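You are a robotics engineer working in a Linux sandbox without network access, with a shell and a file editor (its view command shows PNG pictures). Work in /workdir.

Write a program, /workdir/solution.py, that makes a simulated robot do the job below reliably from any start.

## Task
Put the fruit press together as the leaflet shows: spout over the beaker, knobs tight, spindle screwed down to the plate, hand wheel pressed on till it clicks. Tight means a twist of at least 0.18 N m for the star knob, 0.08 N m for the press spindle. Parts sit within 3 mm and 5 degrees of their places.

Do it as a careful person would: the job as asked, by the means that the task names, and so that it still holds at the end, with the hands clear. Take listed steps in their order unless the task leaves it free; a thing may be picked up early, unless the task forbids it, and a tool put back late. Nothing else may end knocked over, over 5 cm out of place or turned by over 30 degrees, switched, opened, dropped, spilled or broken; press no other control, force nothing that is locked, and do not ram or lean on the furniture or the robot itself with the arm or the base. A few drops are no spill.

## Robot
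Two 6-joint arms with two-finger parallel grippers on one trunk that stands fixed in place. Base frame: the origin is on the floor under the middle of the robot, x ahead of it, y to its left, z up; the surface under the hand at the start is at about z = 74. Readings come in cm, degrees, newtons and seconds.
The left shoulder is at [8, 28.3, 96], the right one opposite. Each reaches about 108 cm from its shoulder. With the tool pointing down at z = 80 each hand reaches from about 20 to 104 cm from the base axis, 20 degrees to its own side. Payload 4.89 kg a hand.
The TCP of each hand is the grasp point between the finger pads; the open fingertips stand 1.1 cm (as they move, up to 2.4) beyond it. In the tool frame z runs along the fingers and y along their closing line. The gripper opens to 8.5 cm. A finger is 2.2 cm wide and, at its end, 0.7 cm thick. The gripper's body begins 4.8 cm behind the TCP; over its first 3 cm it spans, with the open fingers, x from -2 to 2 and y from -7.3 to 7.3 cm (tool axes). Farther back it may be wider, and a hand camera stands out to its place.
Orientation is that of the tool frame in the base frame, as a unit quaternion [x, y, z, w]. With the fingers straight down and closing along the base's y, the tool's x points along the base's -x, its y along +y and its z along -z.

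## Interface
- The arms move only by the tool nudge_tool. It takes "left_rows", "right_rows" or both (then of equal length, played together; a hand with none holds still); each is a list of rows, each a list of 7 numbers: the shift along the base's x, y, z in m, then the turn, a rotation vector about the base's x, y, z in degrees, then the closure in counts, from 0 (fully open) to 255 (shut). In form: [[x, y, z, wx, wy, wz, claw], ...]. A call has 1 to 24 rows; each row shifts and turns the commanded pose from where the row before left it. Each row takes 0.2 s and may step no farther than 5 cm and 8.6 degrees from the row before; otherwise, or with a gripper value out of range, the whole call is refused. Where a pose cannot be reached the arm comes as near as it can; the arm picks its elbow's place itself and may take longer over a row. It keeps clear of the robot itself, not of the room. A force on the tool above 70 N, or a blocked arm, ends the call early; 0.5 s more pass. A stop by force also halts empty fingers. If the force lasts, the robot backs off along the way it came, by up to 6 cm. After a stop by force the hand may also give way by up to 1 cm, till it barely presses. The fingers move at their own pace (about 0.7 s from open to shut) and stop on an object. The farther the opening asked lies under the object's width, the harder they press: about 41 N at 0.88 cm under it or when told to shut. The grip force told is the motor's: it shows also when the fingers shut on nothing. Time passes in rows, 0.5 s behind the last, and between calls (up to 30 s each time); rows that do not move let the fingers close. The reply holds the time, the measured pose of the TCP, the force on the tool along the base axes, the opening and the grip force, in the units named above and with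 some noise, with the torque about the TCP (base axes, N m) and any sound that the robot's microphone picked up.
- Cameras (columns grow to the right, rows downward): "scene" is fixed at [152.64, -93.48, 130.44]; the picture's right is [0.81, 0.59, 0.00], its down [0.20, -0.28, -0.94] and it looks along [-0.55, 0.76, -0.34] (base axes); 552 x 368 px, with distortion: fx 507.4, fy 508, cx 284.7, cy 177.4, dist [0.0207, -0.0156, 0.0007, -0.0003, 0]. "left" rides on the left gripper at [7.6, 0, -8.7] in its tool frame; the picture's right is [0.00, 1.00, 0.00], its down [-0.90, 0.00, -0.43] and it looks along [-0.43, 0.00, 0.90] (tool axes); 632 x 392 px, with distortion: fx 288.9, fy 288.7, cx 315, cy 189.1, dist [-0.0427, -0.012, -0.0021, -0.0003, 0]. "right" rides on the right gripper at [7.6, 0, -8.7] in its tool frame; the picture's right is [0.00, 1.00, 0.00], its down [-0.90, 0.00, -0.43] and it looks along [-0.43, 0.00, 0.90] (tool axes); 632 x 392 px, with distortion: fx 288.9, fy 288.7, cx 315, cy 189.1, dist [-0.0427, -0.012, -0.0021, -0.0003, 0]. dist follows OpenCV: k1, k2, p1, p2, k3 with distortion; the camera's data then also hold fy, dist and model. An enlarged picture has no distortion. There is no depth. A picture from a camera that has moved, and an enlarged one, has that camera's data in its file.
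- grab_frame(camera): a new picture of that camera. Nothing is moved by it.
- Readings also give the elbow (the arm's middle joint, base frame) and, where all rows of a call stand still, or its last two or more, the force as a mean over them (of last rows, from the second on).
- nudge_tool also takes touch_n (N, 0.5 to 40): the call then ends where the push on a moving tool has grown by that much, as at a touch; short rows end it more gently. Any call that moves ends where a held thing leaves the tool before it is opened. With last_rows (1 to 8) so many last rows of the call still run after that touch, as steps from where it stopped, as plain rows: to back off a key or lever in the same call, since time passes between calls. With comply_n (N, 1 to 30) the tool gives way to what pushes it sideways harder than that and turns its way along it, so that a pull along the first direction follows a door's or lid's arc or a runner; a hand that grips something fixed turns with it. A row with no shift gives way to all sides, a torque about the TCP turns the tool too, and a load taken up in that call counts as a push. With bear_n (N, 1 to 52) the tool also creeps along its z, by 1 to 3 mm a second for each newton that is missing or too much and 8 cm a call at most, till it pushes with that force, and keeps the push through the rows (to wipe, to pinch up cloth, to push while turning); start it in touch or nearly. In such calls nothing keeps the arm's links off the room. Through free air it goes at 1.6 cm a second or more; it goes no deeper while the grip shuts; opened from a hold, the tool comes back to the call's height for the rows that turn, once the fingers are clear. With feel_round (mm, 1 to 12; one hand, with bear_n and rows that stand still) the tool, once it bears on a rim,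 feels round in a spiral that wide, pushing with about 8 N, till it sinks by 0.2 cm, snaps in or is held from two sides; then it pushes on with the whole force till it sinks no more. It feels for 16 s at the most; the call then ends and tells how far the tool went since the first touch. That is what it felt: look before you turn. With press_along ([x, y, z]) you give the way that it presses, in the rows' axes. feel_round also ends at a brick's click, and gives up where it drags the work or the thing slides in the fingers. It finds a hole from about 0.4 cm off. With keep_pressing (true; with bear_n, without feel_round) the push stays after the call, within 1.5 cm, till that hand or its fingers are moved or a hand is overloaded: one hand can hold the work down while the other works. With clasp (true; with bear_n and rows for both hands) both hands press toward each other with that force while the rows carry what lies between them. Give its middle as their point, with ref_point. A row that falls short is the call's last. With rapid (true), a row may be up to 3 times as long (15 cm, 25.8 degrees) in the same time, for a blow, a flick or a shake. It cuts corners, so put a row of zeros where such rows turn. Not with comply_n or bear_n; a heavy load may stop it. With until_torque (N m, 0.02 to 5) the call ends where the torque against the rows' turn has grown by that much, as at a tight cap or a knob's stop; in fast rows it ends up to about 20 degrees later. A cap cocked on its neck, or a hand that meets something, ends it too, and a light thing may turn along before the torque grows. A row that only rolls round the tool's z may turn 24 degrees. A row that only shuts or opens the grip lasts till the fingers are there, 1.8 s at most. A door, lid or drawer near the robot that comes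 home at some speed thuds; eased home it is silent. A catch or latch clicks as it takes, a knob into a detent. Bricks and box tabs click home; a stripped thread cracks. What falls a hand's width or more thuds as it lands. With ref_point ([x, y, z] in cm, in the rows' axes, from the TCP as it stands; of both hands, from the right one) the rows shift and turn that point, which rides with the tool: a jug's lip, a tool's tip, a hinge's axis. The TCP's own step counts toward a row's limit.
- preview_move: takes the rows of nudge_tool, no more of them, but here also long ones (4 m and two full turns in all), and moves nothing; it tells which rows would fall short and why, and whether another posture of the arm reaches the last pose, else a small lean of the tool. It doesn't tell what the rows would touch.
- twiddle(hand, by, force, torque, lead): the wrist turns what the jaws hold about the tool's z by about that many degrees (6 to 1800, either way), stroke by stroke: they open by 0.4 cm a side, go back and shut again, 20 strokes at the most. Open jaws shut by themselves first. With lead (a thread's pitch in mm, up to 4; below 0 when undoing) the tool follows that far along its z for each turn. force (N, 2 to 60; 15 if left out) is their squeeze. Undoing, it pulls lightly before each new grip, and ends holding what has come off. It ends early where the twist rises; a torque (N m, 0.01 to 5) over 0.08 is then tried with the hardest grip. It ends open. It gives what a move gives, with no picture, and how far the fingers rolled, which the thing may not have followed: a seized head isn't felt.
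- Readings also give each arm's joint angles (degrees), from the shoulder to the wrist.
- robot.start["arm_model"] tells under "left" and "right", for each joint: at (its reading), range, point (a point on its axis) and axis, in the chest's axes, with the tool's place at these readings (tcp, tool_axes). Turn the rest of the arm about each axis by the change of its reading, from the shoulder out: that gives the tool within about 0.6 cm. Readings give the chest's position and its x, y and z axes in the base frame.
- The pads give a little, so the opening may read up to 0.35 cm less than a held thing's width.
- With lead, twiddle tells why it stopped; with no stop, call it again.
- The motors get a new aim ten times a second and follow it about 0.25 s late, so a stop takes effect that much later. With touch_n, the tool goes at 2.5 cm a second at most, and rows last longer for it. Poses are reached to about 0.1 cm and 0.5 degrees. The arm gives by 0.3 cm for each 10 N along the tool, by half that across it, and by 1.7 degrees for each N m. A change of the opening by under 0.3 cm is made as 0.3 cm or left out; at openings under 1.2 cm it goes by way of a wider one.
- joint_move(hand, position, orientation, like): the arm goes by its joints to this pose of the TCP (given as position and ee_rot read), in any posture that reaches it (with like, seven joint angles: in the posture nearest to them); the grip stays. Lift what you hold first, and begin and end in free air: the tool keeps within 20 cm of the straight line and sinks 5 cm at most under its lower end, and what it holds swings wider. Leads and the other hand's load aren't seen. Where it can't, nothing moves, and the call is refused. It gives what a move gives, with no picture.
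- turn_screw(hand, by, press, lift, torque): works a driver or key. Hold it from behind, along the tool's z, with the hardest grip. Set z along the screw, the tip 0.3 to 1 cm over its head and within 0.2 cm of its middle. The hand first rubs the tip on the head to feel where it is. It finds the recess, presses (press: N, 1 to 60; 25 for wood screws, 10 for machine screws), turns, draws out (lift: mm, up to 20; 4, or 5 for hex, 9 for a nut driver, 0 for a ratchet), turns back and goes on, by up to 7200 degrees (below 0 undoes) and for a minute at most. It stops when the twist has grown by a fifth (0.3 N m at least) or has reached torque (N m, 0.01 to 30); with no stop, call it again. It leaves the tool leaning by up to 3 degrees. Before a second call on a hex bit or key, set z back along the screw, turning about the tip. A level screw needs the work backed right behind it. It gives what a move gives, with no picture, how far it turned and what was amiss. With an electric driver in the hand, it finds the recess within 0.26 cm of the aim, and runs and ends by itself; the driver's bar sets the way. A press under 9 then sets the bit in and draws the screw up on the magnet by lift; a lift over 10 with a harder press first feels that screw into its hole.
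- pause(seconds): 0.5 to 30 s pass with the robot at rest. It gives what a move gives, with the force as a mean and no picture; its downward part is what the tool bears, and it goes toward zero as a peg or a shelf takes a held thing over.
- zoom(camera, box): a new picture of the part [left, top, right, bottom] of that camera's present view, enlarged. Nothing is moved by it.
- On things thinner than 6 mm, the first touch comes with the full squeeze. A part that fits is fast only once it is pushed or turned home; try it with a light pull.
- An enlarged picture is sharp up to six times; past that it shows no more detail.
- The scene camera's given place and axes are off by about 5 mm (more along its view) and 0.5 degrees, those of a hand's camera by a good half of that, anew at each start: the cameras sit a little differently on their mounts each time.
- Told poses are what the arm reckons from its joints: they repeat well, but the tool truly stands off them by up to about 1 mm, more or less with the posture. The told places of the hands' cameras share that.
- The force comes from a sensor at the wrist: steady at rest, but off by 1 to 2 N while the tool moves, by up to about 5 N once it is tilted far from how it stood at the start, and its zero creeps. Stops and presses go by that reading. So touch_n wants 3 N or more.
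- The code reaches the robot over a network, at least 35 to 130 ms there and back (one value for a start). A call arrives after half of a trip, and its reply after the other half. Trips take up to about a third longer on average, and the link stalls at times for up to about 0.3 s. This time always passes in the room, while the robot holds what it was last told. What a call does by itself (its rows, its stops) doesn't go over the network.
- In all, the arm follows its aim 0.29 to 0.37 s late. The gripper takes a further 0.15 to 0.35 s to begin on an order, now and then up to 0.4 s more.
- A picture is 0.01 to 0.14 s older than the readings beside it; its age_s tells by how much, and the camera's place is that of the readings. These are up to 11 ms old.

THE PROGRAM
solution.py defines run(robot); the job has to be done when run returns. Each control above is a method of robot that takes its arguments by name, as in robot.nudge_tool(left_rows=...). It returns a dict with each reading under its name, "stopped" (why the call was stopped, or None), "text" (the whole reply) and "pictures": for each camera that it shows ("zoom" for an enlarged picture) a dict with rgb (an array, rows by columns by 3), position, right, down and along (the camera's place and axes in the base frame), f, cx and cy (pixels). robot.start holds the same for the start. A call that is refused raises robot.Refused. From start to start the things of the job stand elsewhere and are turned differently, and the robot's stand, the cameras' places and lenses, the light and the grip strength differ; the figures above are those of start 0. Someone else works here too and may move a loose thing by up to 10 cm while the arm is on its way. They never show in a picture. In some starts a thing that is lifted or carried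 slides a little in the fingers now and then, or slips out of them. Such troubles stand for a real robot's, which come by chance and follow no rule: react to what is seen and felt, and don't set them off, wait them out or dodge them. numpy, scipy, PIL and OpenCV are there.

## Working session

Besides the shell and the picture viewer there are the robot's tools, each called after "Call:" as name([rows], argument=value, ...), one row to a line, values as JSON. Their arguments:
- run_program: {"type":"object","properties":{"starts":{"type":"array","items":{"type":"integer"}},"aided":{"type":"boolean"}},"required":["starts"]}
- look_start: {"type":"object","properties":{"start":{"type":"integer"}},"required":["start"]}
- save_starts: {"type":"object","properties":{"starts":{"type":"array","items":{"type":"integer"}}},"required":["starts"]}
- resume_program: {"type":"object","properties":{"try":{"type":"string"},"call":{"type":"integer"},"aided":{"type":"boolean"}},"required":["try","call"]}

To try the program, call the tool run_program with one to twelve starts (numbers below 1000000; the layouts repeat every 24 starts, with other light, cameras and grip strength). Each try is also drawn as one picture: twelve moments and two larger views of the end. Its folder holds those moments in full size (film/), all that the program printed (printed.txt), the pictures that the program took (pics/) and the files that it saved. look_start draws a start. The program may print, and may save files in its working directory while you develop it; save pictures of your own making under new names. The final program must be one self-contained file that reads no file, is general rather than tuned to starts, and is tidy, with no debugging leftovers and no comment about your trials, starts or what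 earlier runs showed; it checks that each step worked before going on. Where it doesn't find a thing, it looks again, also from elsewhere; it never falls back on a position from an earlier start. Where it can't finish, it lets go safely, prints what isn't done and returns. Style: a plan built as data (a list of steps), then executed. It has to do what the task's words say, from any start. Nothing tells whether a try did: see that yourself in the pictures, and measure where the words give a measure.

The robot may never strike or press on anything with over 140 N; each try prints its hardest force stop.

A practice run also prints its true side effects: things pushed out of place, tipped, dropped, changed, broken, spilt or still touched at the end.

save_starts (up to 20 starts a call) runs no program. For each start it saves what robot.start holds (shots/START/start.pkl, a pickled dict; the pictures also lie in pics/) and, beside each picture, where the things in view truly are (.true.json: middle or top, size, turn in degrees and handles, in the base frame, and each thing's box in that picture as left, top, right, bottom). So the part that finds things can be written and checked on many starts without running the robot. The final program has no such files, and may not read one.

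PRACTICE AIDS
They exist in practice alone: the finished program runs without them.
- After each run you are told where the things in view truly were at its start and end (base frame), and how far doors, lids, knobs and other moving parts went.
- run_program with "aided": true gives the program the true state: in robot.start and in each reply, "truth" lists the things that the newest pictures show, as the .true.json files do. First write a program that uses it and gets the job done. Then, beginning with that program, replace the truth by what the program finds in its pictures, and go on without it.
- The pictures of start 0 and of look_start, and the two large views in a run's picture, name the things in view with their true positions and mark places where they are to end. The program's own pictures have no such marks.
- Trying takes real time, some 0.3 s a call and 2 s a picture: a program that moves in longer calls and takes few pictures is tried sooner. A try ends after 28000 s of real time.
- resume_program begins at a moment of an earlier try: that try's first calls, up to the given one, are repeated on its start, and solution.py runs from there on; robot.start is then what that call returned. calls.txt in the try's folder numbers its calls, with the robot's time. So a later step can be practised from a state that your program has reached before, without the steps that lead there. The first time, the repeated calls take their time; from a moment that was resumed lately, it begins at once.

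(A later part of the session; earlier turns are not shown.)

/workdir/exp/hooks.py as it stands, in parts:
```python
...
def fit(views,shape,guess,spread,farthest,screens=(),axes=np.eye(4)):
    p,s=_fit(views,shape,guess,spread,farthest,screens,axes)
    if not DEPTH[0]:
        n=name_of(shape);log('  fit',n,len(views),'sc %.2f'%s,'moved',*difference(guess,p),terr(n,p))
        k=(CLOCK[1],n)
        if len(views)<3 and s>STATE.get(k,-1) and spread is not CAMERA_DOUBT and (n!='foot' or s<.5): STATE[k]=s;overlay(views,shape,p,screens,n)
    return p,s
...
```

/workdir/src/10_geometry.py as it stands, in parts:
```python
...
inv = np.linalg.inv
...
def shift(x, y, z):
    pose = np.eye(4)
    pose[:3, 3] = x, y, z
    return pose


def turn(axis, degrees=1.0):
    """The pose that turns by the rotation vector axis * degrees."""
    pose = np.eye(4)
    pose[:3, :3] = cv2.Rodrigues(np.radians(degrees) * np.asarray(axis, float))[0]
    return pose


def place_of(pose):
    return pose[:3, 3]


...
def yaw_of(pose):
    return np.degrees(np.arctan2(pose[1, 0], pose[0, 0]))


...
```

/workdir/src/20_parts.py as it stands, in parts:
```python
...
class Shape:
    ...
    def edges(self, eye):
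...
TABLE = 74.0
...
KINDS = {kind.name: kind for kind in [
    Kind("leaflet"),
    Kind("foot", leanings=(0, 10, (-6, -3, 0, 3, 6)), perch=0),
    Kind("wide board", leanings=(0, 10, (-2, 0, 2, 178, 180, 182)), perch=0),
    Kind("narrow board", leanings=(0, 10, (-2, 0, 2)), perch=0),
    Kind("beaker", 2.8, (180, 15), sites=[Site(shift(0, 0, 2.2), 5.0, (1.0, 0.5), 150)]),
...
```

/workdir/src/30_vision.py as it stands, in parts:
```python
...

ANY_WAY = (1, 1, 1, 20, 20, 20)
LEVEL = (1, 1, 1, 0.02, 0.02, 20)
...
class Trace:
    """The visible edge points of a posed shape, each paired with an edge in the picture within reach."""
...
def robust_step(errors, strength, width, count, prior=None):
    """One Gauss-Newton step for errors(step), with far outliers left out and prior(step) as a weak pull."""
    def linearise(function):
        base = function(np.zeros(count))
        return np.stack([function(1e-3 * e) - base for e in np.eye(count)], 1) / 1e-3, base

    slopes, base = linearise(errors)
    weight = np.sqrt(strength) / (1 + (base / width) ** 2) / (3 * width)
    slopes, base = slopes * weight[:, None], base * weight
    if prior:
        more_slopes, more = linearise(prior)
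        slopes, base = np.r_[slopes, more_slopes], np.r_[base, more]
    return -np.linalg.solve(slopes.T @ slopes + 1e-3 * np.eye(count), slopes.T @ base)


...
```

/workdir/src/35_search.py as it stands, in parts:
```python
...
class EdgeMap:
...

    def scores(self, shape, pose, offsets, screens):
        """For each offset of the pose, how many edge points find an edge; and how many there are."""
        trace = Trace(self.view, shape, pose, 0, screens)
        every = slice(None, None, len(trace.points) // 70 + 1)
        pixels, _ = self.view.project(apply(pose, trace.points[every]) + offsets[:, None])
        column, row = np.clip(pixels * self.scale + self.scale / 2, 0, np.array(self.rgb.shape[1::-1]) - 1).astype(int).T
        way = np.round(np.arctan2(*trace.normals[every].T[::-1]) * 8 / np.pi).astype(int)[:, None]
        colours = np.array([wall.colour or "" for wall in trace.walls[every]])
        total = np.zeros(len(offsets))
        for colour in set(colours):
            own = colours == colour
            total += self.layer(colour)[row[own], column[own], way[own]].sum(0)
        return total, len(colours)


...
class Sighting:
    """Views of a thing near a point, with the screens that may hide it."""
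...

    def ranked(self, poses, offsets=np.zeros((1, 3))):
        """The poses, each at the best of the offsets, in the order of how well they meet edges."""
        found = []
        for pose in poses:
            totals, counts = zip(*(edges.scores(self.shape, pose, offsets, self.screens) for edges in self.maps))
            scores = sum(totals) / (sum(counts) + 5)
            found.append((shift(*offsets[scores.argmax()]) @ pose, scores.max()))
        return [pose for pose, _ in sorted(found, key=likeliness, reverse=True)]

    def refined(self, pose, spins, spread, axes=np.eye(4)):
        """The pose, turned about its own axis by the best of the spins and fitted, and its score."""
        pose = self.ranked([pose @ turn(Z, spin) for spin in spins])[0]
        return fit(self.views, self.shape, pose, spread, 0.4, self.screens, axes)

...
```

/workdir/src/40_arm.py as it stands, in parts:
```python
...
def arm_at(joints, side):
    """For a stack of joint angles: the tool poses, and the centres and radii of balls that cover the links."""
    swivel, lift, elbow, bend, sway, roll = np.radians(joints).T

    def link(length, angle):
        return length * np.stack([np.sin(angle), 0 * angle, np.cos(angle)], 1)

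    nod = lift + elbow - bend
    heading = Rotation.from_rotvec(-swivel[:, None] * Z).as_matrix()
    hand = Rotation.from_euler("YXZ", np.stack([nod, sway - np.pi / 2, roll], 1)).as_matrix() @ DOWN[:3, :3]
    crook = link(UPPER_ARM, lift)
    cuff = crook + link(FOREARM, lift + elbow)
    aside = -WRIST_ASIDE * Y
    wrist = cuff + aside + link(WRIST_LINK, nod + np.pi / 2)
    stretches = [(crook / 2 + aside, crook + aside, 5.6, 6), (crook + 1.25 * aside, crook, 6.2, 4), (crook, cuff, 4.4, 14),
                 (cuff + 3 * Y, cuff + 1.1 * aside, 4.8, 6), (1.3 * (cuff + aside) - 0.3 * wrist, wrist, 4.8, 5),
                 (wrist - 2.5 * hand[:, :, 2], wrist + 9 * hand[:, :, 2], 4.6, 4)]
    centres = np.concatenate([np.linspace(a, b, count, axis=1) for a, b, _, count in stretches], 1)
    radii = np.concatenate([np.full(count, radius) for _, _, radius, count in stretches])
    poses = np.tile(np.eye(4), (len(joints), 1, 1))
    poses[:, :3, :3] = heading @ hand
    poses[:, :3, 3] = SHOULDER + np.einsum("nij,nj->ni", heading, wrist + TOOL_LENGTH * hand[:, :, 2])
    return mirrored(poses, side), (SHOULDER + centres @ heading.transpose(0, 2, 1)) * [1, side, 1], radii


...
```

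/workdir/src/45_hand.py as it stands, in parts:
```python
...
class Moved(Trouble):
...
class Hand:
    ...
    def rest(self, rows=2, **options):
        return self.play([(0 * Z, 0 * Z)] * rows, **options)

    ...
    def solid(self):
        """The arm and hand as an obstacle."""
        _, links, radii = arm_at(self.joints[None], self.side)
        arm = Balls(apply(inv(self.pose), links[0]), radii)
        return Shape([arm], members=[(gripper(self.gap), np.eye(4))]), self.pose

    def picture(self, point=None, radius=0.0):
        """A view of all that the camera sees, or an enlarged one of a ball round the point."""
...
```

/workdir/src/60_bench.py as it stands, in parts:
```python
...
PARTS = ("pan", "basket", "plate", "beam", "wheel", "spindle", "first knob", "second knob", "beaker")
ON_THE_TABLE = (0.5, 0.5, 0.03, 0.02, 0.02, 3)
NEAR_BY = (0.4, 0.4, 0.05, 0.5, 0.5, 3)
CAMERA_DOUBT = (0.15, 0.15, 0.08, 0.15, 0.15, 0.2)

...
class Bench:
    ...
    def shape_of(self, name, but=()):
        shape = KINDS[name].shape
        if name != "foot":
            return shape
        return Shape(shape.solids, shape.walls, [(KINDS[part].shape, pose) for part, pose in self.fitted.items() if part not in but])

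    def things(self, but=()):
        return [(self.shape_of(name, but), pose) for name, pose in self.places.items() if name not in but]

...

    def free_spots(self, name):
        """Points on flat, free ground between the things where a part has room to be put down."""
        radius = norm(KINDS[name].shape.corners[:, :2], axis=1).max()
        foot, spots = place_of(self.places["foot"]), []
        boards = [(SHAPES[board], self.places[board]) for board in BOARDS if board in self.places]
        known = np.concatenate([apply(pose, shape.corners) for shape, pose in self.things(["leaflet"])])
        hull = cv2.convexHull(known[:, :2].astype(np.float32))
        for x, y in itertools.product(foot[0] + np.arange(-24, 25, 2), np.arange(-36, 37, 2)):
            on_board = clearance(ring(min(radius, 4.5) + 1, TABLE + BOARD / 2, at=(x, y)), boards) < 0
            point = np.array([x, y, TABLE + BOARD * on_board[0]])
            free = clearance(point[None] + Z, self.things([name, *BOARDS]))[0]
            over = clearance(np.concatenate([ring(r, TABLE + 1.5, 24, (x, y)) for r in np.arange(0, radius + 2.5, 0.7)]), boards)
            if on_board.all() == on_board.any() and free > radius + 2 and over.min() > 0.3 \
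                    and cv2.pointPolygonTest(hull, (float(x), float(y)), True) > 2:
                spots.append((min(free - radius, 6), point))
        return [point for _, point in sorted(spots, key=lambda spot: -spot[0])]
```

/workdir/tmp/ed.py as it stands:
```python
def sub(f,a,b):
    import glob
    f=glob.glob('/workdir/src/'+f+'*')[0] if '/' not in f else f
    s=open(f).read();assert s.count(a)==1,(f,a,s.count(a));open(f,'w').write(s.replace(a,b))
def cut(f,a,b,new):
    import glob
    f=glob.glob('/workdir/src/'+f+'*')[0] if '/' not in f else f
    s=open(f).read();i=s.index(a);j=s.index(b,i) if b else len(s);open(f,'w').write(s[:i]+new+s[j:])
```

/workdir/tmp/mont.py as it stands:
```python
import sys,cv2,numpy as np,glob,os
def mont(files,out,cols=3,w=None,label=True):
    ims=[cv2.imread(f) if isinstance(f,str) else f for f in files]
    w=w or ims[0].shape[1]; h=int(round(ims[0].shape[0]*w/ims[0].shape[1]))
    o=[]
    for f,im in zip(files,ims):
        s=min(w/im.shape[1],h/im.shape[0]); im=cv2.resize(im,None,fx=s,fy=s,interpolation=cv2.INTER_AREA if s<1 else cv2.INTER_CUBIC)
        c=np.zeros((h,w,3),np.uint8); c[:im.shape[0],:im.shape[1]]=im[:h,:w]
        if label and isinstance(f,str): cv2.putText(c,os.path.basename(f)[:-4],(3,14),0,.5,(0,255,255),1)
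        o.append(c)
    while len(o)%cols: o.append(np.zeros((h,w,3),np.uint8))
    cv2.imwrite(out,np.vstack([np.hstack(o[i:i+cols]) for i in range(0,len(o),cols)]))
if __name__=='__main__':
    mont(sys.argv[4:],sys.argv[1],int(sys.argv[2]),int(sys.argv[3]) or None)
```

```bash
cd /workdir; cat src/70_job.py
```

```text
# ---------------------------------------------------------------- handling parts

IN_HAND = (0.6, 0.2, 0.4, 1, 8, 3)
ON_THE_PRESS = (0.5, 0.5, 0.3, 0.02, 0.02, 20)
RELAY_COST = 10


def nearest_alike(kind, goal, pose):
    """The goal, turned about its axis as near to the pose as the part's symmetry allows."""
    yaw = yaw_of(inv(goal) @ pose)
    return goal @ turn(Z, yaw if kind.period < 180 else yaw - wrap(yaw, kind.period))


class Fitter(Bench):
    """Takes parts up and puts them down."""

    def __init__(self, robot):
        super().__init__(robot)
        self.hand = self.held = self.grip = None
        self.shunned, self.fast = [], set()

    def station(self, name, pose, rise=LIFT, watched=False):
        return Station(squared(KINDS[name], pose) @ KINDS[name].turns, rise, self.obstacles([name]), self.shunned, watched)

    def resting_stations(self, name, near):
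        """Places and ways to put a part down, spread over the free ground."""
        kind, points = KINDS[name], []
        for point in self.free_spots(name):
            if all(norm(point - other) > 7 for other in points):
                points.append(point)
        for point in sorted(points, key=lambda point: norm(point - near))[:6]:
            for tilt in kind.rests:
                for yaw in range(0, 360 if tilt else kind.period, 60):
                    pose = shift(*point) @ turn(Z, yaw) @ turn(Y, tilt) @ shift(0, 0, -middle_of(kind.shape, np.eye(4))[2])
                    yield self.station(name, set_on(point[2], kind.shape, pose))

    def fetch(self, name, target):
        """Takes a part with a grip that suits the target, putting it down and taking it anew where that is easier."""
        kind = KINDS[name]
        for _ in range(3):
            if name not in self.places:
                self.take_stock([name])
            source = self.station(name, self.places[name])
            best, relay = best_transfer(kind, source, target), None
            least = min(best.cost, 100)
            if least > 2 * RELAY_COST:
                for station in self.resting_stations(name, (place_of(source.poses[0]) + place_of(target.poses[0])) / 2):
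                    first = best_transfer(kind, source, station, least - RELAY_COST)
                    cost = RELAY_COST + first.cost + best_transfer(kind, station, target, least - RELAY_COST - first.cost).cost
                    if cost < least:
                        least, best, relay = cost, first, station
            if not best.grip:
                del self.places[name]
                raise Trouble(f"the {name} cannot be gripped as it lies")
            self.pick(name, best)
            if not relay:
                return
            self.put_down([relay])
        raise Trouble(f"no grip on the {name} suits its place")

    def pick(self, name, transfer):
        hand, grip, shape = self.hands[transfer.side], transfer.grip, KINDS[name].shape
        tool = transfer.pose @ grip.pose
        self.shunned.append((hand.side, tool))
        self.park(self.hands[-hand.side])
        hand.asked = grip.width + PLAY
        self.travel(hand, backed(tool))
        if not self.still_there(name, [hand.picture()], 0.45):
            raise Moved(name)
        hand.reach_in(tool)
        hand.open_to(0)
        del self.places[name]
        self.hand, self.held, hand.clicked = hand, name, False
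        self.hold(grip)
        if not hand.holds(grip.width):
            self.let_go()
            raise Trouble(f"the fingers missed the {name}")
        hand.straight(shift(0, 0, LIFT) @ hand.pose)
        self.check_hold()
        self.shunned.pop()

    def hold(self, grip):
        corners = apply(inv(grip.pose), KINDS[self.held].shape.corners)
        self.grip = grip
        self.hand.load = np.array([(*corner, 0.1, 0.6) for corner in corners[::len(corners) // 80 + 1]])

    def check_hold(self):
        if not self.hand.holds(self.grip.width):
            raise Trouble(f"the {self.held} left the fingers")

    def let_go(self):
        self.held, self.hand.load = None, NO_LOAD
        self.hand.open_to(max(self.grip.width, self.hand.gap) + PLAY)
        self.hand.straight(backed(self.hand.pose), 1.5)

    def carry(self, stations):
        """Brings the held part over the handiest pose of the stations and tells that pose."""
        poses = np.concatenate([station.poses for station in stations])
        costs = np.concatenate([station.costs(self.grip, self.hand.side) for station in stations])
        self.park(self.hands[-self.hand.side])
        index = self.go_to_best(self.hand, shift(0, 0, stations[0].rise) @ poses @ self.grip.pose, costs)
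        self.check_hold()
        return poses[index]

    def put_down(self, stations):
        name = self.held
        if not stations:
            raise Trouble(f"there is no room to put the {name} down")
        pose = self.carry(stations)
        self.hand.straight(shift(0, 0, -1) @ pose @ self.grip.pose, 0.3, touch_n=4)
        self.let_go()
        self.inspect(name, np.r_[middle_of(KINDS[name].shape, pose)[:2], TABLE])

    def measure_hold(self):
        """Sees how the held part lies in the fingers and over the press, and tells its pose."""
        hand, kind = self.hand, KINDS[self.held]
        guess = hand.pose @ inv(self.grip.pose)
        sighting = Sighting(self.watch(hand, self.held, guess), kind.shape, place_of(guess), self.things())
        self.check_hold()
        pads = hand.pose @ shift(0, 0, 1.5)
        pivoted = [pads @ turn(Y, angle) @ inv(pads) @ guess for angle in range(-24, 25, 4)]
        slid = np.array([x * hand.pose[:3, 0] + z * hand.pose[:3, 2] for x, z in itertools.product(np.arange(-1.2, 1.3, 0.2), repeat=2)])
        spins = [spin for spin in kind.spins if abs(spin) <= 30]
        found = [sighting.refined(pose, spins, IN_HAND, hand.pose) for pose in (guess, *sighting.ranked(pivoted, slid)[:3])]
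        pose, score = max(found, key=lambda pair: pair[1] + 0.04 * (pair is found[0]))
        if score < 0.35:
            raise Trouble(f"the {self.held} is not seen in the fingers as it should lie")
        self.hold(Grip(inv(pose) @ hand.pose, self.grip.width))
        return pose

    def seen_at_press(self, name, guess):
        """The pose of a part that was let go at the press, and its score."""
        kind = KINDS[name]
        sighting = Sighting(self.watch(self.hand, name, guess), kind.shape, place_of(guess), self.things([name]))
        return max([sighting.refined(guess, kind.spins, spread) for spread in (NEAR_BY, ANY_WAY)], key=likeliness)

    def upright(self, name):
        """The pose of a fitted part, set plumb."""
        pose = self.places["foot"] @ self.fitted[name]
        return shift(*place_of(pose)) @ turn(Z, yaw_of(pose))

    def come_at(self, name, side, grip, poses):
        """Brings a hand before a fitted part with the grip at each of the poses in turn. Tells the last, set where the part is seen."""
        hand = self.hands[side]
        self.hand, self.grip = hand, grip
        self.park(self.hands[-side])
        hand.asked, views = max(grip.width, 3) + PLAY, []
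        for pose in poses:
            self.travel(hand, backed(pose @ grip.pose))
            views.append(hand.picture())
        kind = KINDS[name]
        seen, score = Sighting(views, kind.shape, place_of(pose), self.things([name])).refined(pose, kind.spins, ON_THE_PRESS)
        if score < 0.4:
            raise Moved(name)
        return put_at(pose, place_of(seen))

    def recover(self, trouble):
        """Frees the hands after a trouble, so that the step can begin anew."""
        if self.held:
            self.hand.rest(4)
            if not self.hand.holds(self.grip.width):
                self.held, self.hand.load = None, NO_LOAD
        for hand in self.hands.values():
            if hand.way_out is not None and not self.held:
                hand.open_to(hand.gap + PLAY * (hand.asked < hand.gap - 0.1))
                hand.straight(hand.way_out, touch_n=10)
        if self.held:
            self.put_down(list(self.resting_stations(self.held, place_of(self.hand.pose))))
        if isinstance(trouble, Moved):
            self.places.pop(trouble.name, None)
            self.fitted.pop(trouble.name, None)
        if "foot" not in self.places and self.calibrated:
            self.take_stock([])


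# ---------------------------------------------------------------- the steps

@dataclass
class Find:
    """Find the foot and all parts."""

    def __str__(self):
        return "find the parts"

    def done(self, fitter):
        return fitter.calibrated

    def do(self, fitter):
        fitter.take_stock(PARTS)


@dataclass
class Fit:
    """Set a part at its place on the foot, coming from rise above it. It may catch on something from entry above it."""

    part: str
    at: tuple
    entry: float
    rise: float
    centred_on: str = None

    def __str__(self):
        return f"fit the {self.part}"

    def done(self, fitter):
        return self.part in fitter.fitted

    def seat(self, fitter):
        aside = place_of(fitter.fitted[self.centred_on]) * [1, 1, 0] if self.centred_on else 0 * Z
        return fitter.places["foot"] @ shift(*(self.at + aside))

    def do(self, fitter):
        fitter.fetch(self.part, fitter.station(self.part, self.seat(fitter), self.rise, watched=True))
        fitter.carry([fitter.station(self.part, self.seat(fitter), self.rise, watched=True)])
        self.line_up(fitter)
        if not any(self.lower(fitter) for _ in range(3)):
            raise Trouble(f"the {self.part} does not go in")
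        pose = fitter.hand.pose @ inv(fitter.grip.pose)
        fitter.let_go()
        self.check(fitter, pose)

    def line_up(self, fitter):
        """Brings the part, as it is seen, just over its seat. Tells the tool's pose at the seat, and by how much it was off."""
        pose = fitter.measure_hold()
        hand, home = fitter.hand, nearest_alike(KINDS[self.part], self.seat(fitter), pose)
        off = norm((place_of(home) - place_of(pose))[:2]) + tilt_of(pose) / 20
        height = pose[2, 3] - home[2, 3]
        if height > self.entry + 2:
            hand.straight(shift(0, 0, height) @ home @ fitter.grip.pose)
        hand.straight(shift(0, 0, self.entry + 0.8) @ home @ fitter.grip.pose, touch_n=6)
        return home @ fitter.grip.pose, off

    def lower(self, fitter):
        """Lowers the part into its seat, feeling for it if it catches, and tells whether it is in."""
        hand = fitter.hand
        for _ in range(3):
            home, off = self.line_up(fitter)
            if off < 0.25:
                break
        hand.straight(shift(0, 0, -0.5) @ home, 0.2, touch_n=4)
        if hand.pose[2, 3] > home[2, 3] + 0.3:
            hand.rest(2, bear_n=8, feel_round=4, press_along=[0, 0, -1])
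        fitter.check_hold()
        if hand.pose[2, 3] > home[2, 3] + 0.3:
            hand.straight(shift(0, 0, 1) @ hand.pose)
            return False
        return True

    def check(self, fitter, guess):
        kind = KINDS[self.part]
        seat = nearest_alike(kind, self.seat(fitter), guess)
        pose, score = fitter.seen_at_press(self.part, seat)
        way, rotation = difference(nearest_alike(kind, seat, pose), pose)
        if score < 0.4:
            raise Trouble(f"the {self.part} is not seen at its place")
        if norm(way[:2]) > 0.27 or abs(way[2]) > 0.4 or norm(rotation) > 4:
            fitter.places[self.part] = pose
            raise Trouble(f"the {self.part} sits {norm(way):.2f} cm and {norm(rotation):.0f} degrees off its place")
        fitter.fitted[self.part] = inv(fitter.places["foot"]) @ pose


@dataclass
class Screw:
    """Screw a fitted part down to its home height, till it takes twice the torque (N m) that counts as tight."""

    part: str
    pitch: float
    home: float
    tight: float

    def __str__(self):
        return f"screw the {self.part} tight"

    def done(self, fitter):
        return self.part in fitter.fast

    def do(self, fitter):
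        pose = fitter.upright(self.part)
        side, grip, first, sweep = longest_stroke(KINDS[self.part], fitter.station(self.part, pose, rise=0))
        pose = fitter.come_at(self.part, side, grip, [pose @ turn(Z, first - back) for back in (min(sweep, 180), 0)])
        fitter.hand.reach_in(pose @ grip.pose)
        winder = Winder(fitter.hand, grip, pose, sweep, self.pitch, TABLE + self.home)
        expected = 360 * (pose[2, 3] - TABLE - self.home) / self.pitch
        while not ((winder.run_down() or winder.turned > expected) and winder.tighten(2 * self.tight)):
            if winder.turned > expected + 6 * 360:
                raise Trouble(f"the {self.part} does not get tight")
        if winder.turned < expected - 4 * 360:
            winder.undo()
            raise Trouble(f"the {self.part} went on cocked")
        fitter.let_go()
        pose, score = fitter.seen_at_press(self.part, shift(*place_of(winder.axis)[:2], TABLE + self.home))
        if score < 0.4 or pose[2, 3] > TABLE + self.home + 0.3:
            raise Trouble(f"the {self.part} is not seen all the way down")
        fitter.fitted[self.part] = inv(fitter.places["foot"]) @ pose
        fitter.fast.add(self.part)


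@dataclass
class Press:
    """Press on the top of a fitted part with shut fingers, harder and harder, till it clicks."""

    part: str
    top: float
    forces: tuple

    def __str__(self):
        return f"press the {self.part} on till it clicks"

    def done(self, fitter):
        return self.part in fitter.fast

    def do(self, fitter):
        station = fitter.station(self.part, fitter.upright(self.part), rise=0)
        options = [(station.costs(grip, side) + grip.cost, side, grip) for grip in pushes(self.top) for side in fitter.hands]
        costs, side, grip = min(options, key=lambda option: option[0].min() + fitter.hands[option[1]].parked)
        clicked = fitter.hand.clicked
        tool = fitter.come_at(self.part, side, grip, [station.poses[costs.argmin()]]) @ grip.pose
        hand = fitter.hand
        hand.clicked, hand.way_out = clicked, hand.pose
        hand.open_to(0)
        hand.straight(shift(0, 0, 1) @ tool, touch_n=6)
        hand.straight(shift(0, 0, -1) @ tool, 0.2, touch_n=4)
        for force in self.forces:
            hand.rest(12, bear_n=force, press_along=[0, 0, -1])
            if hand.clicked:
                break
        hand.straight(backed(tool))
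        if not hand.clicked:
            raise Moved(self.part)
        fitter.fast.add(self.part)


@dataclass
class Clear:
    """Take both hands away from the press."""

    def __str__(self):
        return "take the hands clear"

    def done(self, fitter):
        return all(hand.parked for hand in fitter.hands.values())

    def do(self, fitter):
        for hand in fitter.hands.values():
            fitter.park(hand)


PLAN = [
    Find(),
    Fit("beaker", (0, RING_Y, 1.2), entry=0.3, rise=5),
    Fit("pan", (0, 0, 4.3), entry=0.5, rise=14),
    Fit("basket", (0, 0, 5.4), entry=1.6, rise=13),
    Fit("plate", (0, 0, 10.0), entry=2.4, rise=8, centred_on="basket"),
    Fit("beam", (0, 0, 14.0), entry=2.4, rise=6),
    Fit("first knob", (POST_X, 0, 16.1), entry=0.3, rise=3),
    Screw("first knob", pitch=0.125, home=15.35, tight=0.18),
    Fit("second knob", (-POST_X, 0, 16.1), entry=0.3, rise=3),
    Screw("second knob", pitch=0.125, home=15.35, tight=0.18),
    Fit("spindle", (0, 0, 14.4), entry=1.0, rise=4, centred_on="beam"),
    Screw("spindle", pitch=0.175, home=13.25, tight=0.08),
    Fit("wheel", (0, 0, 20.4), entry=1.0, rise=4, centred_on="spindle"),
    Press("wheel", top=2.76, forces=(30, 45, 52)),
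    Clear(),
]
ATTEMPTS = 6


def run(robot):
    """Does the first step of the plan that is not done, again and again; after a trouble it frees the hands first."""
    fitter, trouble, failed = Fitter(robot), None, []
    while (left := [step for step in PLAN if not step.done(fitter)]) and failed.count(left[0]) < ATTEMPTS:
        trouble = attempt(left[0], fitter, trouble, robot.Refused)
        failed += [left[0]] * bool(trouble)
    if left:
        attempt(Clear(), fitter, trouble, robot.Refused)
        print("Not done:", "; ".join(str(step) for step in PLAN if not step.done(fitter)))
    else:
        print("The fruit press is put together.")


def attempt(step, fitter, trouble, refusal):
    """Does a step, after clearing up the trouble before it, and tells the new trouble if there is one."""
    try:
        if trouble:
            fitter.recover(trouble)
        step.do(fitter)
    except (Trouble, refusal) as new_trouble:
        print(f"{step}: {new_trouble}")
        return new_trouble
    return None
```

```bash
cd /workdir/tmp; ls; cat ed.py st.py mh.py v2.py; cat lg.py; cat plan.py
```

```text
board.py
bundle.py
cal.py
col.py
dev.py
dims.py
ed.py
fing.py
kin.py
leaf.py
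lg.py
log.txt
m.png
m2.png
meas0.py
meas1.py
meas2.py
meas3.py
mh.py
mont.py
mount9.pkl
ov.py
ov.txt
ov_left0.png
ov_left1.png
ov_right0.png
ov_right1.png
ov_scene0.png
ov_scene1.png
ovs.py
plan.py
pv.py
sett.out
sett.py
show.py
spot.py
st.py
tr.py
v1.py
v2.py
wv.py
def sub(f,a,b):
    import glob
    f=glob.glob('/workdir/src/'+f+'*')[0] if '/' not in f else f
    s=open(f).read();assert s.count(a)==1,(f,a,s.count(a));open(f,'w').write(s.replace(a,b))
def cut(f,a,b,new):
    import glob
    f=glob.glob('/workdir/src/'+f+'*')[0] if '/' not in f else f
    s=open(f).read();i=s.index(a);j=s.index(b,i) if b else len(s);open(f,'w').write(s[:i]+new+s[j:])
from dev import *
class FakeRobot:
    pass
def state(run,call,kind='v'):
    f=max(f for f in glob.glob(f'/workdir/runs/{run}/{kind}*.pkl') if int(f[-8:-4])<=int(call))
    S=pickle.load(open(f,'rb'));F=Fitter.__new__(Fitter);F.hands={}
    for s,h in S['hands'].items():
        H=Hand.__new__(Hand);vars(H).update(h);F.hands[s]=H
    F.places,F.fitted,F.held,F.calibrated,F.fast=S['places'],S['fitted'],S['held'],S['calibrated'],S.get('fast',set())
    F.grip=S['grip'] and Grip(**S['grip']);F.hand=F.hands.get(S['side']);F.shunned=[];F.truth=S.get('truth')
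    if 'pic' in S:
        H=[h for h in F.hands.values() if h.name==S['cam']][0];F.cam=H
        F.view=View(dict(S['pic'],rgb=cv2.imdecode(S['pic']['rgb'],1)),H.mount,[(gripper(H.gap),H.pose)])
    return F
from st import *
import st,dev,re
from multiprocessing import Pool
MID={'foot':(0,-3.3,8.2),'beaker':(0,0,1.7),'pan':(0,-1.6,1.35),'basket':(0,0,3.5),'plate':(0,0,1.6),'beam':(0,0,.7),'knob':(0,0,1.05),'spindle':(0,0,4.05),'wheel':(0,0,1.4)}
def events(pat):
    ev=[]
    for d in sorted(glob.glob('/workdir/runs/'+pat)):
        cs={int(f[-8:-4]):f for f in glob.glob(d+'/v*.pkl')};last=-99
        for c in sorted(cs):
            if c+1 in cs:
                a,b=(pickle.load(open(cs[k],'rb')) for k in (c,c+1))
                if a['held'] and a['cam']!=b['cam']:
                    if c-last>12: ev.append((os.path.basename(d),a['held'],[]))
                    ev[-1][2].append(c);last=c
    return ev
def setup(run,c):
    F=state(run,c);G=state(run,c+1);F.truth=G.truth
    for h in F.hands.values():
        h.rest=lambda *a,**k:None
        v=F.view if h is F.cam else G.view
        h.picture=lambda *a,v=v:v
    F.views=[F.view,G.view]
    return F
def one(e):
    run,name,cs=e;grip=None;out=[]
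    for c in cs[:2]:
        F=setup(run,c);n=KINDS[name].name
        if grip: F.grip=grip
        try: p=F.measure_hold()
        except Trouble as t: out.append(np.full(6,np.nan));continue
        grip=F.grip;ft=F.truth['foot'][0]
        mine=apply(p,np.array(MID[n]));t=min(F.truth[n],key=lambda t:norm(mine-t['centre']))
        fo=F.places['foot'];dy=wrap(yaw_of(fo)-ft['yaw']);fy=ft['yaw']+np.clip(dy,-.5,.5)*(ft['yaw']%90!=0)*.6
        FT=shift(*ft['centre'])@turn(Z,fy)@shift(*-np.array(MID['foot']))
        err=apply(inv(fo),mine)-apply(inv(FT),np.array(t['centre']))
        out.append(np.r_[err,tilt_of(p)-min(t['tilt'],180-t['tilt']),wrap(yaw_of(inv(fo)@p)-t['yaw']+fy,180) if n in('pan','beam') else 0,0])
    return out
def evaluate(tag,pat='0[12][15]_*',only=None,verbose=False):
    ev=[e for e in events(pat) if not only or KINDS[e[1]].name in only]
    R=Pool(2).map(one,ev);by={}
    for e,r in zip(ev,R):
        by.setdefault(KINDS[e[1]].name,[]).append([r[0],r[-1]])
        if verbose: print(e[0],e[1],e[2][:2],*[x[:5].round(2) for x in r])
    print(tag)
    for n,v in by.items():
        v=np.array(v);l=norm(v[:,1,:2],axis=1);f=lambda x:'%.2f/%.2f'%(np.sqrt(np.nanmean(x**2)),np.nanmax(abs(x)))
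        print(f'  {n:8}',len(v),'nan',int(np.isnan(l).sum()),'lat',f(l),'z',f(v[:,1,2]),'mz %.2f'%np.nanmean(v[:,1,2]),'tilt',f(v[:,:,3]),'yaw',f(v[:,1,4]))
if __name__=='__main__': evaluate('now',only=sys.argv[1:],verbose=len(sys.argv)>1)
from v1 import *
import v1
RS=dict(sig=lambda w:3*w,p=1,k=1)
def robust_step(errors, strength, width, count, prior=None):
    def linearise(function):
        base = function(np.zeros(count))
        return np.stack([function(1e-3 * e) - base for e in np.eye(count)], 1) / 1e-3, base
    slopes, base = linearise(errors)
    weight = np.sqrt(strength) / (1 + (base / width/RS['k']) ** 2)**RS['p'] / RS['sig'](width)
    slopes, base = slopes * weight[:, None], base * weight
    if prior:
        more_slopes, more = linearise(prior)
        slopes, base = np.r_[slopes, more_slopes], np.r_[base, more]
    return -np.linalg.solve(slopes.T @ slopes + 1e-3 * np.eye(count), slopes.T @ base)
dev.robust_step=robust_step
if __name__=='__main__':
  OPT.update(nominal=1,far=.5,doubt=(.2,.2,.2,.2,.2,.2),tight=(.6,.3,.4,.3,.5,1))
  for tag,o in [('base',{}),('const.12',dict(sig=lambda w:.12)),('cauchy',dict(p=.5)),('gm k2',dict(p=1,k=2)),('const .06',dict(sig=lambda w:.06))]:
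    RS.update(o);evaluate(tag,only=['knob','beaker','beam','plate'],verbose=tag=='gm k2')
import sys,re
# lg.py run from to [n=no nudges]
L=[l.rstrip() for l in open(f'/workdir/runs/{sys.argv[1]}/log.txt')];a,b=int(sys.argv[2]),int(sys.argv[3]);out=[];best={}
for l in L:
    m=re.match(r'\[(\d+) (\d+)s\]\s*(.*)',l)
    if not m: out.append(l);continue
    c,t=int(m[1]),re.sub(r' +',' ',m[3]).replace('[ ','[').replace(' ]',']').replace('truetilt','tt').replace('the force on the tool changed by as much as was asked','TOUCH')
    t=re.sub(r'; the commanded.*','',t)
    if not a<=c<=b or t.startswith('fit foot 1') or (t[0]=='.' and len(sys.argv)>4 and 'stopped' not in t): continue
    if t.startswith('fit '):
        k=(c,t.split()[1]);s=float(re.search(r'sc ([\d.]+)',t)[1])
        if k[1]=='foot' and s>.45 and len(sys.argv)>4: continue
        t=re.sub(r'moved \[.*?\] \[.*?\] ','',t) if len(sys.argv)>4 else t
        if k in best:
            if s>best[k][0]: out[best[k][1]]=f'{c} {t}';best[k]=(s,best[k][1])
            continue
        best[k]=(s,len(out))
    out.append(f'{c} {t}')
print('\n'.join(o[:260] for o in out))
from dev import *
from multiprocessing import Pool
R=pickle.load(open('/workdir/data/fits.pkl','rb'))
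SEATS=[('beaker',(0,-10,1.2),4),('pan',(0,0,4.3),13.5),('basket',(0,0,5.4),4),('plate',(0,0,10),5),('beam',(0,0,14),5),('knob',(8.5,0,16.1),3),('knob',(-8.5,0,16.1),3),('spindle',(0,0,14.4),4),('wheel',(0,0,20.4),4)]
LN=sum([[n]*c for n,c in [('upper',6),('elbow',4),('fore',14),('cuff',6),('wlink',5),('wrist',4)]],[])
def why(k,st,names):
    out=[]
    for sd in (1,-1):
        best=(-99,'ik')
        for g in grips_of(k):
            T=st.poses@g.pose;stg=[(T,g.width+PLAY),(T,g.width),(backed(T),g.width+PLAY),(shift(0,0,st.rise)@T,g.width)]
            J=np.array([joints_for(a,sd) for a,_ in stg])
            for i in np.flatnonzero(np.isfinite(J).all((0,2))):
                w=(99,'')
                for j,(_,gap) in zip(J[:,i],stg):
                    P,L,r=arm_at(j[None],sd);b=hand_balls(gap);pts=np.r_[apply(P[0],b[:,:3]),L[0]];r=np.r_[b[:,3],r];like=np.r_[b[:,4],np.full(len(LN),2.5)]
                    for nm,(sh,po) in zip(names,st.obstacles):
                        d=sh.distance(apply(inv(po),pts))-r;m=(d-.15*like).argmin()
                        w=min(w,(round(float((d-.15*like)[m]),1),f"{nm}/{LN[m-len(b)] if m>=len(b) else 'hand z%.0f'%b[m,2]} lean {180-tilt_of(T[i]):.0f}"))
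                best=max(best,w)
        out.append(best)
    return out
def one(s):
    if s in STARTS: TT=true_things(load(s));parts=[(r['n'],r['pose']) for r in R if r['s']==s]
    else:
        tr={}
        for f in glob.glob(f'/workdir/shots/{s}/pics/*.true.json'):
            for t in json.load(open(f))['things']:
                if t['name'] in KIND: tr[t['name'],tuple(t['centre'])]=t
        TT=true_things(dict(truth=tr.values()));parts=[(n,put_at(p,np.r_[p[:2,3],max(p[2,3],74.8) if t['tilt'] else p[2,3]])) for n,p,t in TT if KINDS[n].sites and t['tilt']<25]
    fix=[(n,p) for n,p,_ in TT if not KINDS[n].sites];foot=dict(fix).get('foot',shift(70,0,74));lane=abs(dict(fix).get('wide board',shift(0,25,0))[1,3])+34
    ROOM=Shape([Box((-99, 200), (-99, 99), (0, TABLE)), Box((-99, 200), (lane, 99), (0, 104)), Box((-99, 200), (-99, -lane), (0, 104))])
    o=[];t0=time.time()
    for n,at,rise in SEATS:
        k=KINDS[n];seat=foot@shift(*at);I=[i for i,q in enumerate(parts) if q[0]==n]
        if I:
            p=squared(k,parts.pop(I[0])[1]);obs=[(ROOM,np.eye(4))]+[(SHAPES[a],b) for a,b in fix+parts]
            c,side,g,src=vars(best_transfer(k,Station(p@k.turns,LIFT,obs),Station(seat@k.turns,rise,obs,watched=True))).values()
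            if g is None:
                nm=['room']+[a for a,b in fix+parts]
                if len(sys.argv)>1: print(s,n,place_of(p).round(0)[:2],place_of(seat).round(0)[:2],'grips',why(k,Station(p@k.turns,LIFT,obs),nm),'=>',why(k,Station(seat@k.turns,rise,obs),nm))
            o.append(f"{n[:4]} NONE" if g is None else f"{n[:2]} {c:.0f}{'L' if side>0 else 'R'}{180-tilt_of(g.pose):.0f}"+('*' if g.cost>2.9 else ''))
        if n in('knob','spindle','wheel'):
            st=k.sites[0];T=seat@st.pose@DOWN@shift(0,0,st.depths[0]-fingertip(st.width)-3)
            o.append('['+''.join('LR'[i] for i,sd in enumerate((1,-1)) if np.isfinite(joints_for(T@k.turns,sd)).any())+']')
        fix.append((n,seat@shift(0,0,{'knob':-.75,'spindle':-1.1}.get(n,0))))
    return f"{s} {' '.join(o)} {time.time()-t0:.0f}s"
if __name__=='__main__':
    for r in Pool(2).map(one,[int(a) for a in sys.argv[1:]] or range(24)): print(r)
```

```bash
cd /workdir; ls runs shots exp data; ls runs/021_start22 | head -50; df -h /workdir | tail -1
```

```text
data:
0.pkl
10.pkl
11.pkl
13.pkl
14.pkl
17.pkl
19.pkl
2.pkl
20.pkl
21.pkl
22.pkl
23.pkl
4.pkl
9.pkl
fits.pkl
mounts.pkl

exp:
base.py
collect.py
hooks.py

runs:
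003_start1
004_start22
005_start23
006_start23
007_start9
008_start9
009_start9
010_start9
011_start9
012_start9
013_start10
013_start4
013_start9
014_start0
014_start10
014_start11
014_start13
014_start14
014_start17
014_start19
014_start2
014_start20
014_start21
014_start22
014_start23
015_start0
015_start13
015_start23
015_start9
016_start23
017_start23
018_start23
019_start23
020_start23
021_start0
021_start10
021_start14
021_start17
021_start2
021_start20
021_start22
021_start4

shots:
0
1
10
11
12
13
14
15
16
17
18
19
2
20
21
22
23
3
4
5
6
7
8
9
calls.txt
film
film.png
log.txt
o0070_settle_pan.jpg
o0076_settle_basket.jpg
o0084_settle_plate.jpg
o0090_settle_beam.jpg
o0096_settle_wheel.jpg
o0102_settle_spindle.jpg
o0108_settle_knob.jpg
o0114_settle_knob.jpg
o0120_settle_beaker.jpg
o0124_beaker.jpg
o0132_beaker.jpg
o0137_beaker.jpg
o0144_beaker.jpg
o0150_pan.jpg
o0158_pan.jpg
o0163_pan.jpg
o0167_pan.jpg
o0171_pan.jpg
o0178_pan.jpg
o0183_basket.jpg
o0191_basket.jpg
o0196_basket.jpg
o0203_basket.jpg
o0209_plate.jpg
o0239_settle_plate.jpg
o0242_plate.jpg
o0250_plate.jpg
o0255_plate.jpg
o0262_plate.jpg
o0266_beam.jpg
o0275_beam.jpg
o0280_beam.jpg
o0287_beam.jpg
o0291_knob.jpg
o0299_knob.jpg
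o0304_knob.jpg
o0311_knob.jpg
o0318_knob.jpg
o0391_knob.jpg
o0395_knob.jpg
o0403_knob.jpg
o0408_knob.jpg
o0415_knob.jpg
o0424_knob.jpg
o0495_knob.jpg
o0501_spindle.jpg
/dev/vda        252G  3.7G   78G   5% /
```

```bash
cd /workdir/tmp; cat v1.py dev.py; for s in 0 2 22; do echo == $s; grep -n "=====\|PRINT" ../runs/021_start$s/log.txt | cut -c1-150; done
```

```text
from mh import *
import mh
OPT=dict(nominal=0,far=.3,doubt=CAMERA_DOUBT,tight=0,corr=1)
def watch(self, hand, name, guess):
    other=self.hands[-hand.side];s=SHAPES['foot']
    mem=[(KINDS[p].shape if p=='beam' else Shape(KINDS[p].shape.solids), shift(0,0,14) if p=='beam' and OPT['nominal'] else q) for p,q in self.fitted.items() if p!=name]
    press=Shape(s.solids,s.walls,mem)
    screens = [(KINDS[name].shape, guess), *self.things(["foot"])]
    views = [hand.picture(), other.picture()]
    views[1].screens.append(hand.solid())
    foot, score = fit(views, press, self.places["foot"], ON_THE_TABLE, 0.7, screens)
    self.places["foot"] = foot = shift(*place_of(foot)[:2], TABLE) @ turn(Z, yaw_of(foot))
    for view in views:
        if OPT['corr']: view.pose = foot @ inv(fit([view], press, foot, OPT['doubt'], OPT['far'], screens)[0]) @ view.pose
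    return views
Bench.watch=watch
def measure_hold(self):
    hand, kind = self.hand, KINDS[self.held]
    guess = hand.pose @ inv(self.grip.pose)
    sighting = Sighting(self.watch(hand, self.held, guess), kind.shape, place_of(guess), self.things())
    spins = [spin for spin in kind.spins if abs(spin) <= (30 if kind.name=='knob' else 0)]
    pose,score=sighting.refined(guess, spins, OPT['tight'] or IN_HAND, hand.pose)
    self.hold(Grip(inv(pose) @ hand.pose, self.grip.width))
    return pose
Fitter.measure_hold=measure_hold
if __name__=='__main__':
  for o in [{},dict(nominal=1),dict(tight=(.3,.2,.1,.3,.3,1)),dict(far=.6),dict(doubt=(.3,.3,.3,.3,.3,.3)),dict(doubt=(.2,.2,.2,.03,.03,.1)),dict(corr=0)]:
    OPT.update(o);evaluate(str(o),only=['knob','beaker','beam','plate'])
import glob,pickle,sys,time,json,os
sys.path.insert(0,'/workdir/tmp')
from mont import mont
exec(''.join(open(f).read() for f in sorted(glob.glob('/workdir/src/*.py'))))
np.set_printoptions(precision=3,suppress=True,linewidth=200)
NAMES={'foot':'fruit press foot','beaker':'juice beaker','pan':'juice pan','basket':'press basket','plate':'pressing plate','beam':'cross beam','knob':'star knob','spindle':'press spindle','wheel':'hand wheel'}
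def draw(view,items,sc=1,im=None):
    im=cv2.resize(np.clip(view.rgb,0,255).astype(np.uint8)[...,::-1],None,fx=sc,fy=sc,interpolation=cv2.INTER_CUBIC).copy()
    for shape,pose in items:
        t=Trace(view,shape,pose,0.1,[i for i in items if i[1] is not pose])
        px,_=view.project(apply(pose,t.points));h=t.hits(pose)
        for p,k in zip(px,h):
            cv2.circle(im,tuple(int(v) for v in np.round(((p+.5)*sc-.5)*16)),20,(0,255,0) if k>.5 else (255,0,255),-1,cv2.LINE_AA,4)
    return im
def desc(p): return f"{place_of(p)} yaw {yaw_of(p):.2f} tilt {tilt_of(p):.2f}"
def dims(shape,obs,reach=0.15):
    """obs: list of (view,pose). per wall: dr, dlow, dhigh"""
    for i,w in enumerate(shape.walls):
        A=[];b=[];W=[]
        for v,pose in obs:
            t=Trace(v,shape,pose,reach);m=t.walls==w
            if not m.any(): continue
            e0=t.errors(pose);P=t.points.copy()
            near=np.argmin(norm(P[:,None,:2]-w.points[None,:,:2],axis=2),1)
            t.points=P+0.01*w.normals[near];dr=(t.errors(pose)-e0)/0.01
            t.points=P+0.01*Z;dz=(t.errors(pose)-e0)/0.01
            top=P[:,2]>(w.low+w.high)/2
            A.append(np.c_[dr,dz*~top,dz*top][m]);b.append(e0[m]);W.append(t.strength[m])
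        if not A: continue
        A=np.concatenate(A);b=np.concatenate(b);W=np.concatenate(W);x=np.zeros(3)
        for s in [.1,.06,.04,.03,.03]:
            ww=np.sqrt(W)/(1+((b+A@x)/s)**2);H=(A*ww[:,None]).T@(A*ww[:,None])+.02*np.eye(3);x=-np.linalg.solve(H,(A*ww[:,None]).T@(b*ww))
        print('   wall',i,'n',len(b),'dr %.3f low %.3f high %.3f'%(x[0],w.low+x[1],w.high+x[2]),'sd',0.03*np.sqrt(np.diag(inv(H))),'med',np.median(abs(b+A@x)).round(3))
def load(s):
    d=pickle.load(open(f'/workdir/data/{s}.pkl','rb'))
    for x in d['shots']:
        x['pic']['rgb']=cv2.imdecode(x['pic']['rgb'],1)
        x['view']=View(x['pic'],np.eye(4),[(gripper(x['gap']),x['T'])] if 'T' in x else [])
    return d
def rect(v,pose,xs,ys,sc,g=5):
    gx,gy=np.meshgrid(np.arange(xs[0],xs[1],1/sc),np.arange(ys[1],ys[0],-1/sc))
    P=apply(pose,np.stack([gx,gy,0*gx],-1));px=v.project(P)[0];im=(np.clip(v.sample(px),0,255)*v.shows(px,0)[...,None]).astype(np.uint8)[...,::-1].copy()
    for x in range(int(np.ceil(xs[0]/g))*g,int(xs[1]),g):
        for y in range(int(np.ceil(ys[0]/g))*g,int(ys[1]),g):
            c=(int((x-xs[0])*sc),int((ys[1]-y)*sc));cv2.drawMarker(im,c,(0,255,0),0,7)
            if g>=10: cv2.putText(im,f'{x},{y}',c,0,.3,(0,255,255),1)
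    return im
def grid(ims,cols,w=None,out='/workdir/tmp/m.png'):
    if w: ims=[cv2.resize(i,(w,int(w*ims[0].shape[0]/ims[0].shape[1])),interpolation=cv2.INTER_AREA) for i in ims]
    ims=ims+[0*ims[0]]*(-len(ims)%cols);cv2.imwrite(out,np.vstack([np.hstack(ims[i:i+cols]) for i in range(0,len(ims),cols)]))
STARTS=sorted(int(os.path.basename(f)[:-4]) for f in glob.glob('/workdir/data/[0-9]*.pkl'))
KIND={v:k for k,v in NAMES.items()};KIND.update({'fruit press leaflet':'leaflet','press beam board':'wide board','press basket board':'narrow board'})
def true_things(d):
    out=[]
    for t in d['truth']:
        n=KIND[t['name']];out.append((n,shift(*t['centre'][:2],t['foot_top_z'][0])@turn(Z,t['yaw'])@shift(0,{'foot':3.3,'pan':1.6}.get(n,0),0),t))
    return out
KINDS['knob']=KINDS['first knob']
== 0
1:[3 2s] ===== find the parts real 3 cpu 1
78:[120 238s] ===== fit the beaker real 462 cpu 83
120:[145 273s] ===== fit the pan real 518 cpu 86
162:[170 318s] PRINT fit the pan: the pan sits 0.09 cm and 90 degrees off its place
163:[171 326s] ===== fit the pan real 610 cpu 99
173:[178 340s] PRINT fit the pan: the pan left the fingers
174:[179 341s] ===== fit the pan real 627 cpu 100
247:[237 468s] ===== fit the basket real 837 cpu 162
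289:[263 513s] ===== fit the plate real 904 cpu 166
331:[289 555s] ===== fit the beam real 966 cpu 171
372:[313 591s] ===== fit the first knob real 1031 cpu 176
414:[337 625s] PRINT fit the first knob: the first knob is not seen at its place
415:[338 627s] ===== fit the first knob real 1093 cpu 181
559:[509 835s] PRINT fit the first knob: found no first knob
560:[510 847s] ===== fit the first knob real 1362 cpu 226
677:[651 1051s] PRINT fit the first knob: found no first knob
678:[652 1056s] ===== fit the first knob real 1600 cpu 275
801:[799 1270s] PRINT fit the first knob: found no first knob
802:[800 1276s] ===== fit the first knob real 1860 cpu 322
904:[926 1469s] PRINT fit the first knob: found no first knob
905:[927 1480s] ===== fit the first knob real 2102 cpu 372
1029:[1075 1700s] PRINT fit the first knob: found no first knob
1030:[1076 1716s] ===== take the hands clear real 2390 cpu 433
1033:[1078 1720s] PRINT Not done: fit the first knob; screw the first knob tight; fit the second knob; screw the second knob tight; fit the spindle; s
== 2
1:[3 1s] ===== find the parts real 3 cpu 0
76:[118 220s] ===== fit the beaker real 463 cpu 92
118:[143 252s] ===== fit the pan real 511 cpu 94
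160:[169 301s] ===== fit the basket real 593 cpu 107
202:[194 339s] ===== fit the plate real 655 cpu 112
244:[220 379s] ===== fit the beam real 718 cpu 117
286:[245 417s] ===== fit the first knob real 794 cpu 122
327:[269 449s] ===== screw the first knob tight real 849 cpu 127
403:[342 571s] ===== fit the second knob real 1099 cpu 129
444:[365 601s] PRINT fit the second knob: the second knob is not seen at its place
445:[366 604s] ===== fit the second knob real 1163 cpu 135
578:[526 809s] PRINT fit the second knob: found no second knob
579:[527 826s] ===== fit the second knob real 1446 cpu 194
652:[627 1011s] PRINT fit the second knob: found no second knob
653:[628 1015s] ===== fit the second knob real 1670 cpu 240
728:[731 1205s] PRINT fit the second knob: found no second knob
729:[732 1220s] ===== fit the second knob real 1911 cpu 289
803:[834 1408s] PRINT fit the second knob: found no second knob
804:[835 1409s] ===== fit the second knob real 2130 cpu 335
878:[938 1606s] PRINT fit the second knob: found no second knob
879:[939 1612s] ===== take the hands clear real 2367 cpu 381
883:[942 1620s] PRINT Not done: fit the second knob; screw the second knob tight; fit the spindle; screw the spindle tight; fit the wheel; press the w
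== 22
1:[3 1s] ===== find the parts real 3 cpu 1
78:[121 226s] ===== fit the beaker real 455 cpu 84
119:[145 257s] ===== fit the pan real 504 cpu 87
179:[179 319s] ===== fit the basket real 617 cpu 106
221:[204 359s] ===== fit the plate real 680 cpu 111
227:[209 369s] PRINT fit the plate: the plate is not where it was seen
228:[210 371s] ===== fit the plate real 693 cpu 112
292:[263 454s] ===== fit the beam real 808 cpu 126
334:[288 490s] ===== fit the first knob real 875 cpu 130
375:[312 522s] ===== screw the first knob tight real 937 cpu 135
458:[392 658s] ===== fit the second knob real 1231 cpu 138
499:[416 691s] ===== screw the second knob tight real 1291 cpu 143
581:[496 829s] ===== fit the spindle real 1560 cpu 146
624:[523 882s] ===== screw the spindle tight real 1644 cpu 160
762:[655 1088s] ===== fit the wheel real 2060 cpu 163
803:[679 1122s] ===== press the wheel on till it clicks real 2114 cpu 168
813:[689 1139s] ===== take the hands clear real 2150 cpu 169
815:[691 1144s] PRINT The fruit press is put together.
```

```bash
cd /workdir/tmp; cp -r ../src ../src_021; python - <<'E'
from ed import *
sub('30','''    weight = np.sqrt(strength) / (1 + (base / width) ** 2) / (3 * width)''','''    weight = np.sqrt(strength / (1 + (base / width) ** 2)) / EDGE_DOUBT''')
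sub('30','''ANY_WAY = (1, 1, 1, 20, 20, 20)''','''EDGE_DOUBT = 0.12
ANY_WAY = (1, 1, 1, 20, 20, 20)''')
sub('30','with far outliers left out and','with outliers played down and')
sub('35','''    def scores(self, shape, pose, offsets, screens):
        """For each offset of the pose, how many edge points find an edge; and how many there are."""
        trace = Trace(self.view, shape, pose, 0, screens)
        every = slice(None, None, len(trace.points) // 70 + 1)''','''    def scores(self, shape, pose, offsets, screens, most=70):
        """For each offset of the pose, how many of its edge points find an edge; and how many were tried."""
        trace = Trace(self.view, shape, pose, 0, screens)
        every = slice(None, None, len(trace.points) // most + 1)''')
sub('35','''    def ranked(self, poses, offsets=np.zeros((1, 3))):''','''    def evidence(self, pose):
        return sum(edges.scores(self.shape, pose, np.zeros((1, 3)), self.screens, 2000)[0][0] for edges in self.maps)

    def ranked(self, poses, offsets):''')
sub('35','''        pose = self.ranked([pose @ turn(Z, spin) for spin in spins])[0]''','''        pose = max((pose @ turn(Z, spin) for spin in spins), key=self.evidence)''')
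sub('40','''(crook / 2 + aside, crook + aside, 5.6, 6), (crook + 1.25 * aside, crook, 6.2, 4)''','''(crook / 2 + aside, crook + aside, 6.3, 6), (crook + 1.3 * aside, crook, 7.2, 4)''')
sub('60','CAMERA_DOUBT = (0.15, 0.15, 0.08, 0.15, 0.15, 0.2)','CAMERA_DOUBT = (0.2,) * 6')
cut('60','    def watch(','    def free_spots','''    def register(self, views, name, guess):
        """Sees anew where the foot stands, and sets each view of a part at the press right by the press's frame."""
        frame = self.shape_of("foot", [part for part in PARTS if part != "beam" or part == name])
        screens = [(KINDS[name].shape, guess), *self.things([name])]
        foot, score = fit(views, frame, self.places["foot"], ON_THE_TABLE, 0.7, screens)
        if score < 0.35:
            raise Moved("foot")
        self.places["foot"] = foot = shift(*place_of(foot)[:2], TABLE) @ turn(Z, yaw_of(foot))
        for view in views:
            view.pose = foot @ inv(fit([view], frame, foot, CAMERA_DOUBT, 0.5, screens)[0]) @ view.pose
        return Sighting(views, KINDS[name].shape, place_of(guess), self.things([name]))

    def watch(self, hand, name, guess):
        """What both cameras show of a part at the press, from where they are."""
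        middle = (2 * place_of(guess) + place_of(self.places["foot"]) + 6 * Z) / 3
        hand.rest(1)
        views = [hand.picture(), self.hands[-hand.side].picture(middle, 13)]
        views[1].screens.append(hand.solid())
        return self.register(views, name, guess)

''')
E
grep -n "screens" ../src/60_bench.py | head -20
```

```text
123:        kind, screens = KINDS[name], self.things(PARTS)
124:        spots = Chart(views, (70, 0), 52, screens).spots(name, 3)
126:            spots = [Sighting(views, self.shape_of(name), place_of(spot), screens).resting(kind, spot) for spot, _ in spots]
209:        screens = [(KINDS[name].shape, guess), *self.things([name])]
210:        foot, score = fit(views, frame, self.places["foot"], ON_THE_TABLE, 0.7, screens)
215:            view.pose = foot @ inv(fit([view], frame, foot, CAMERA_DOUBT, 0.5, screens)[0]) @ view.pose
223:        views[1].screens.append(hand.solid())
```

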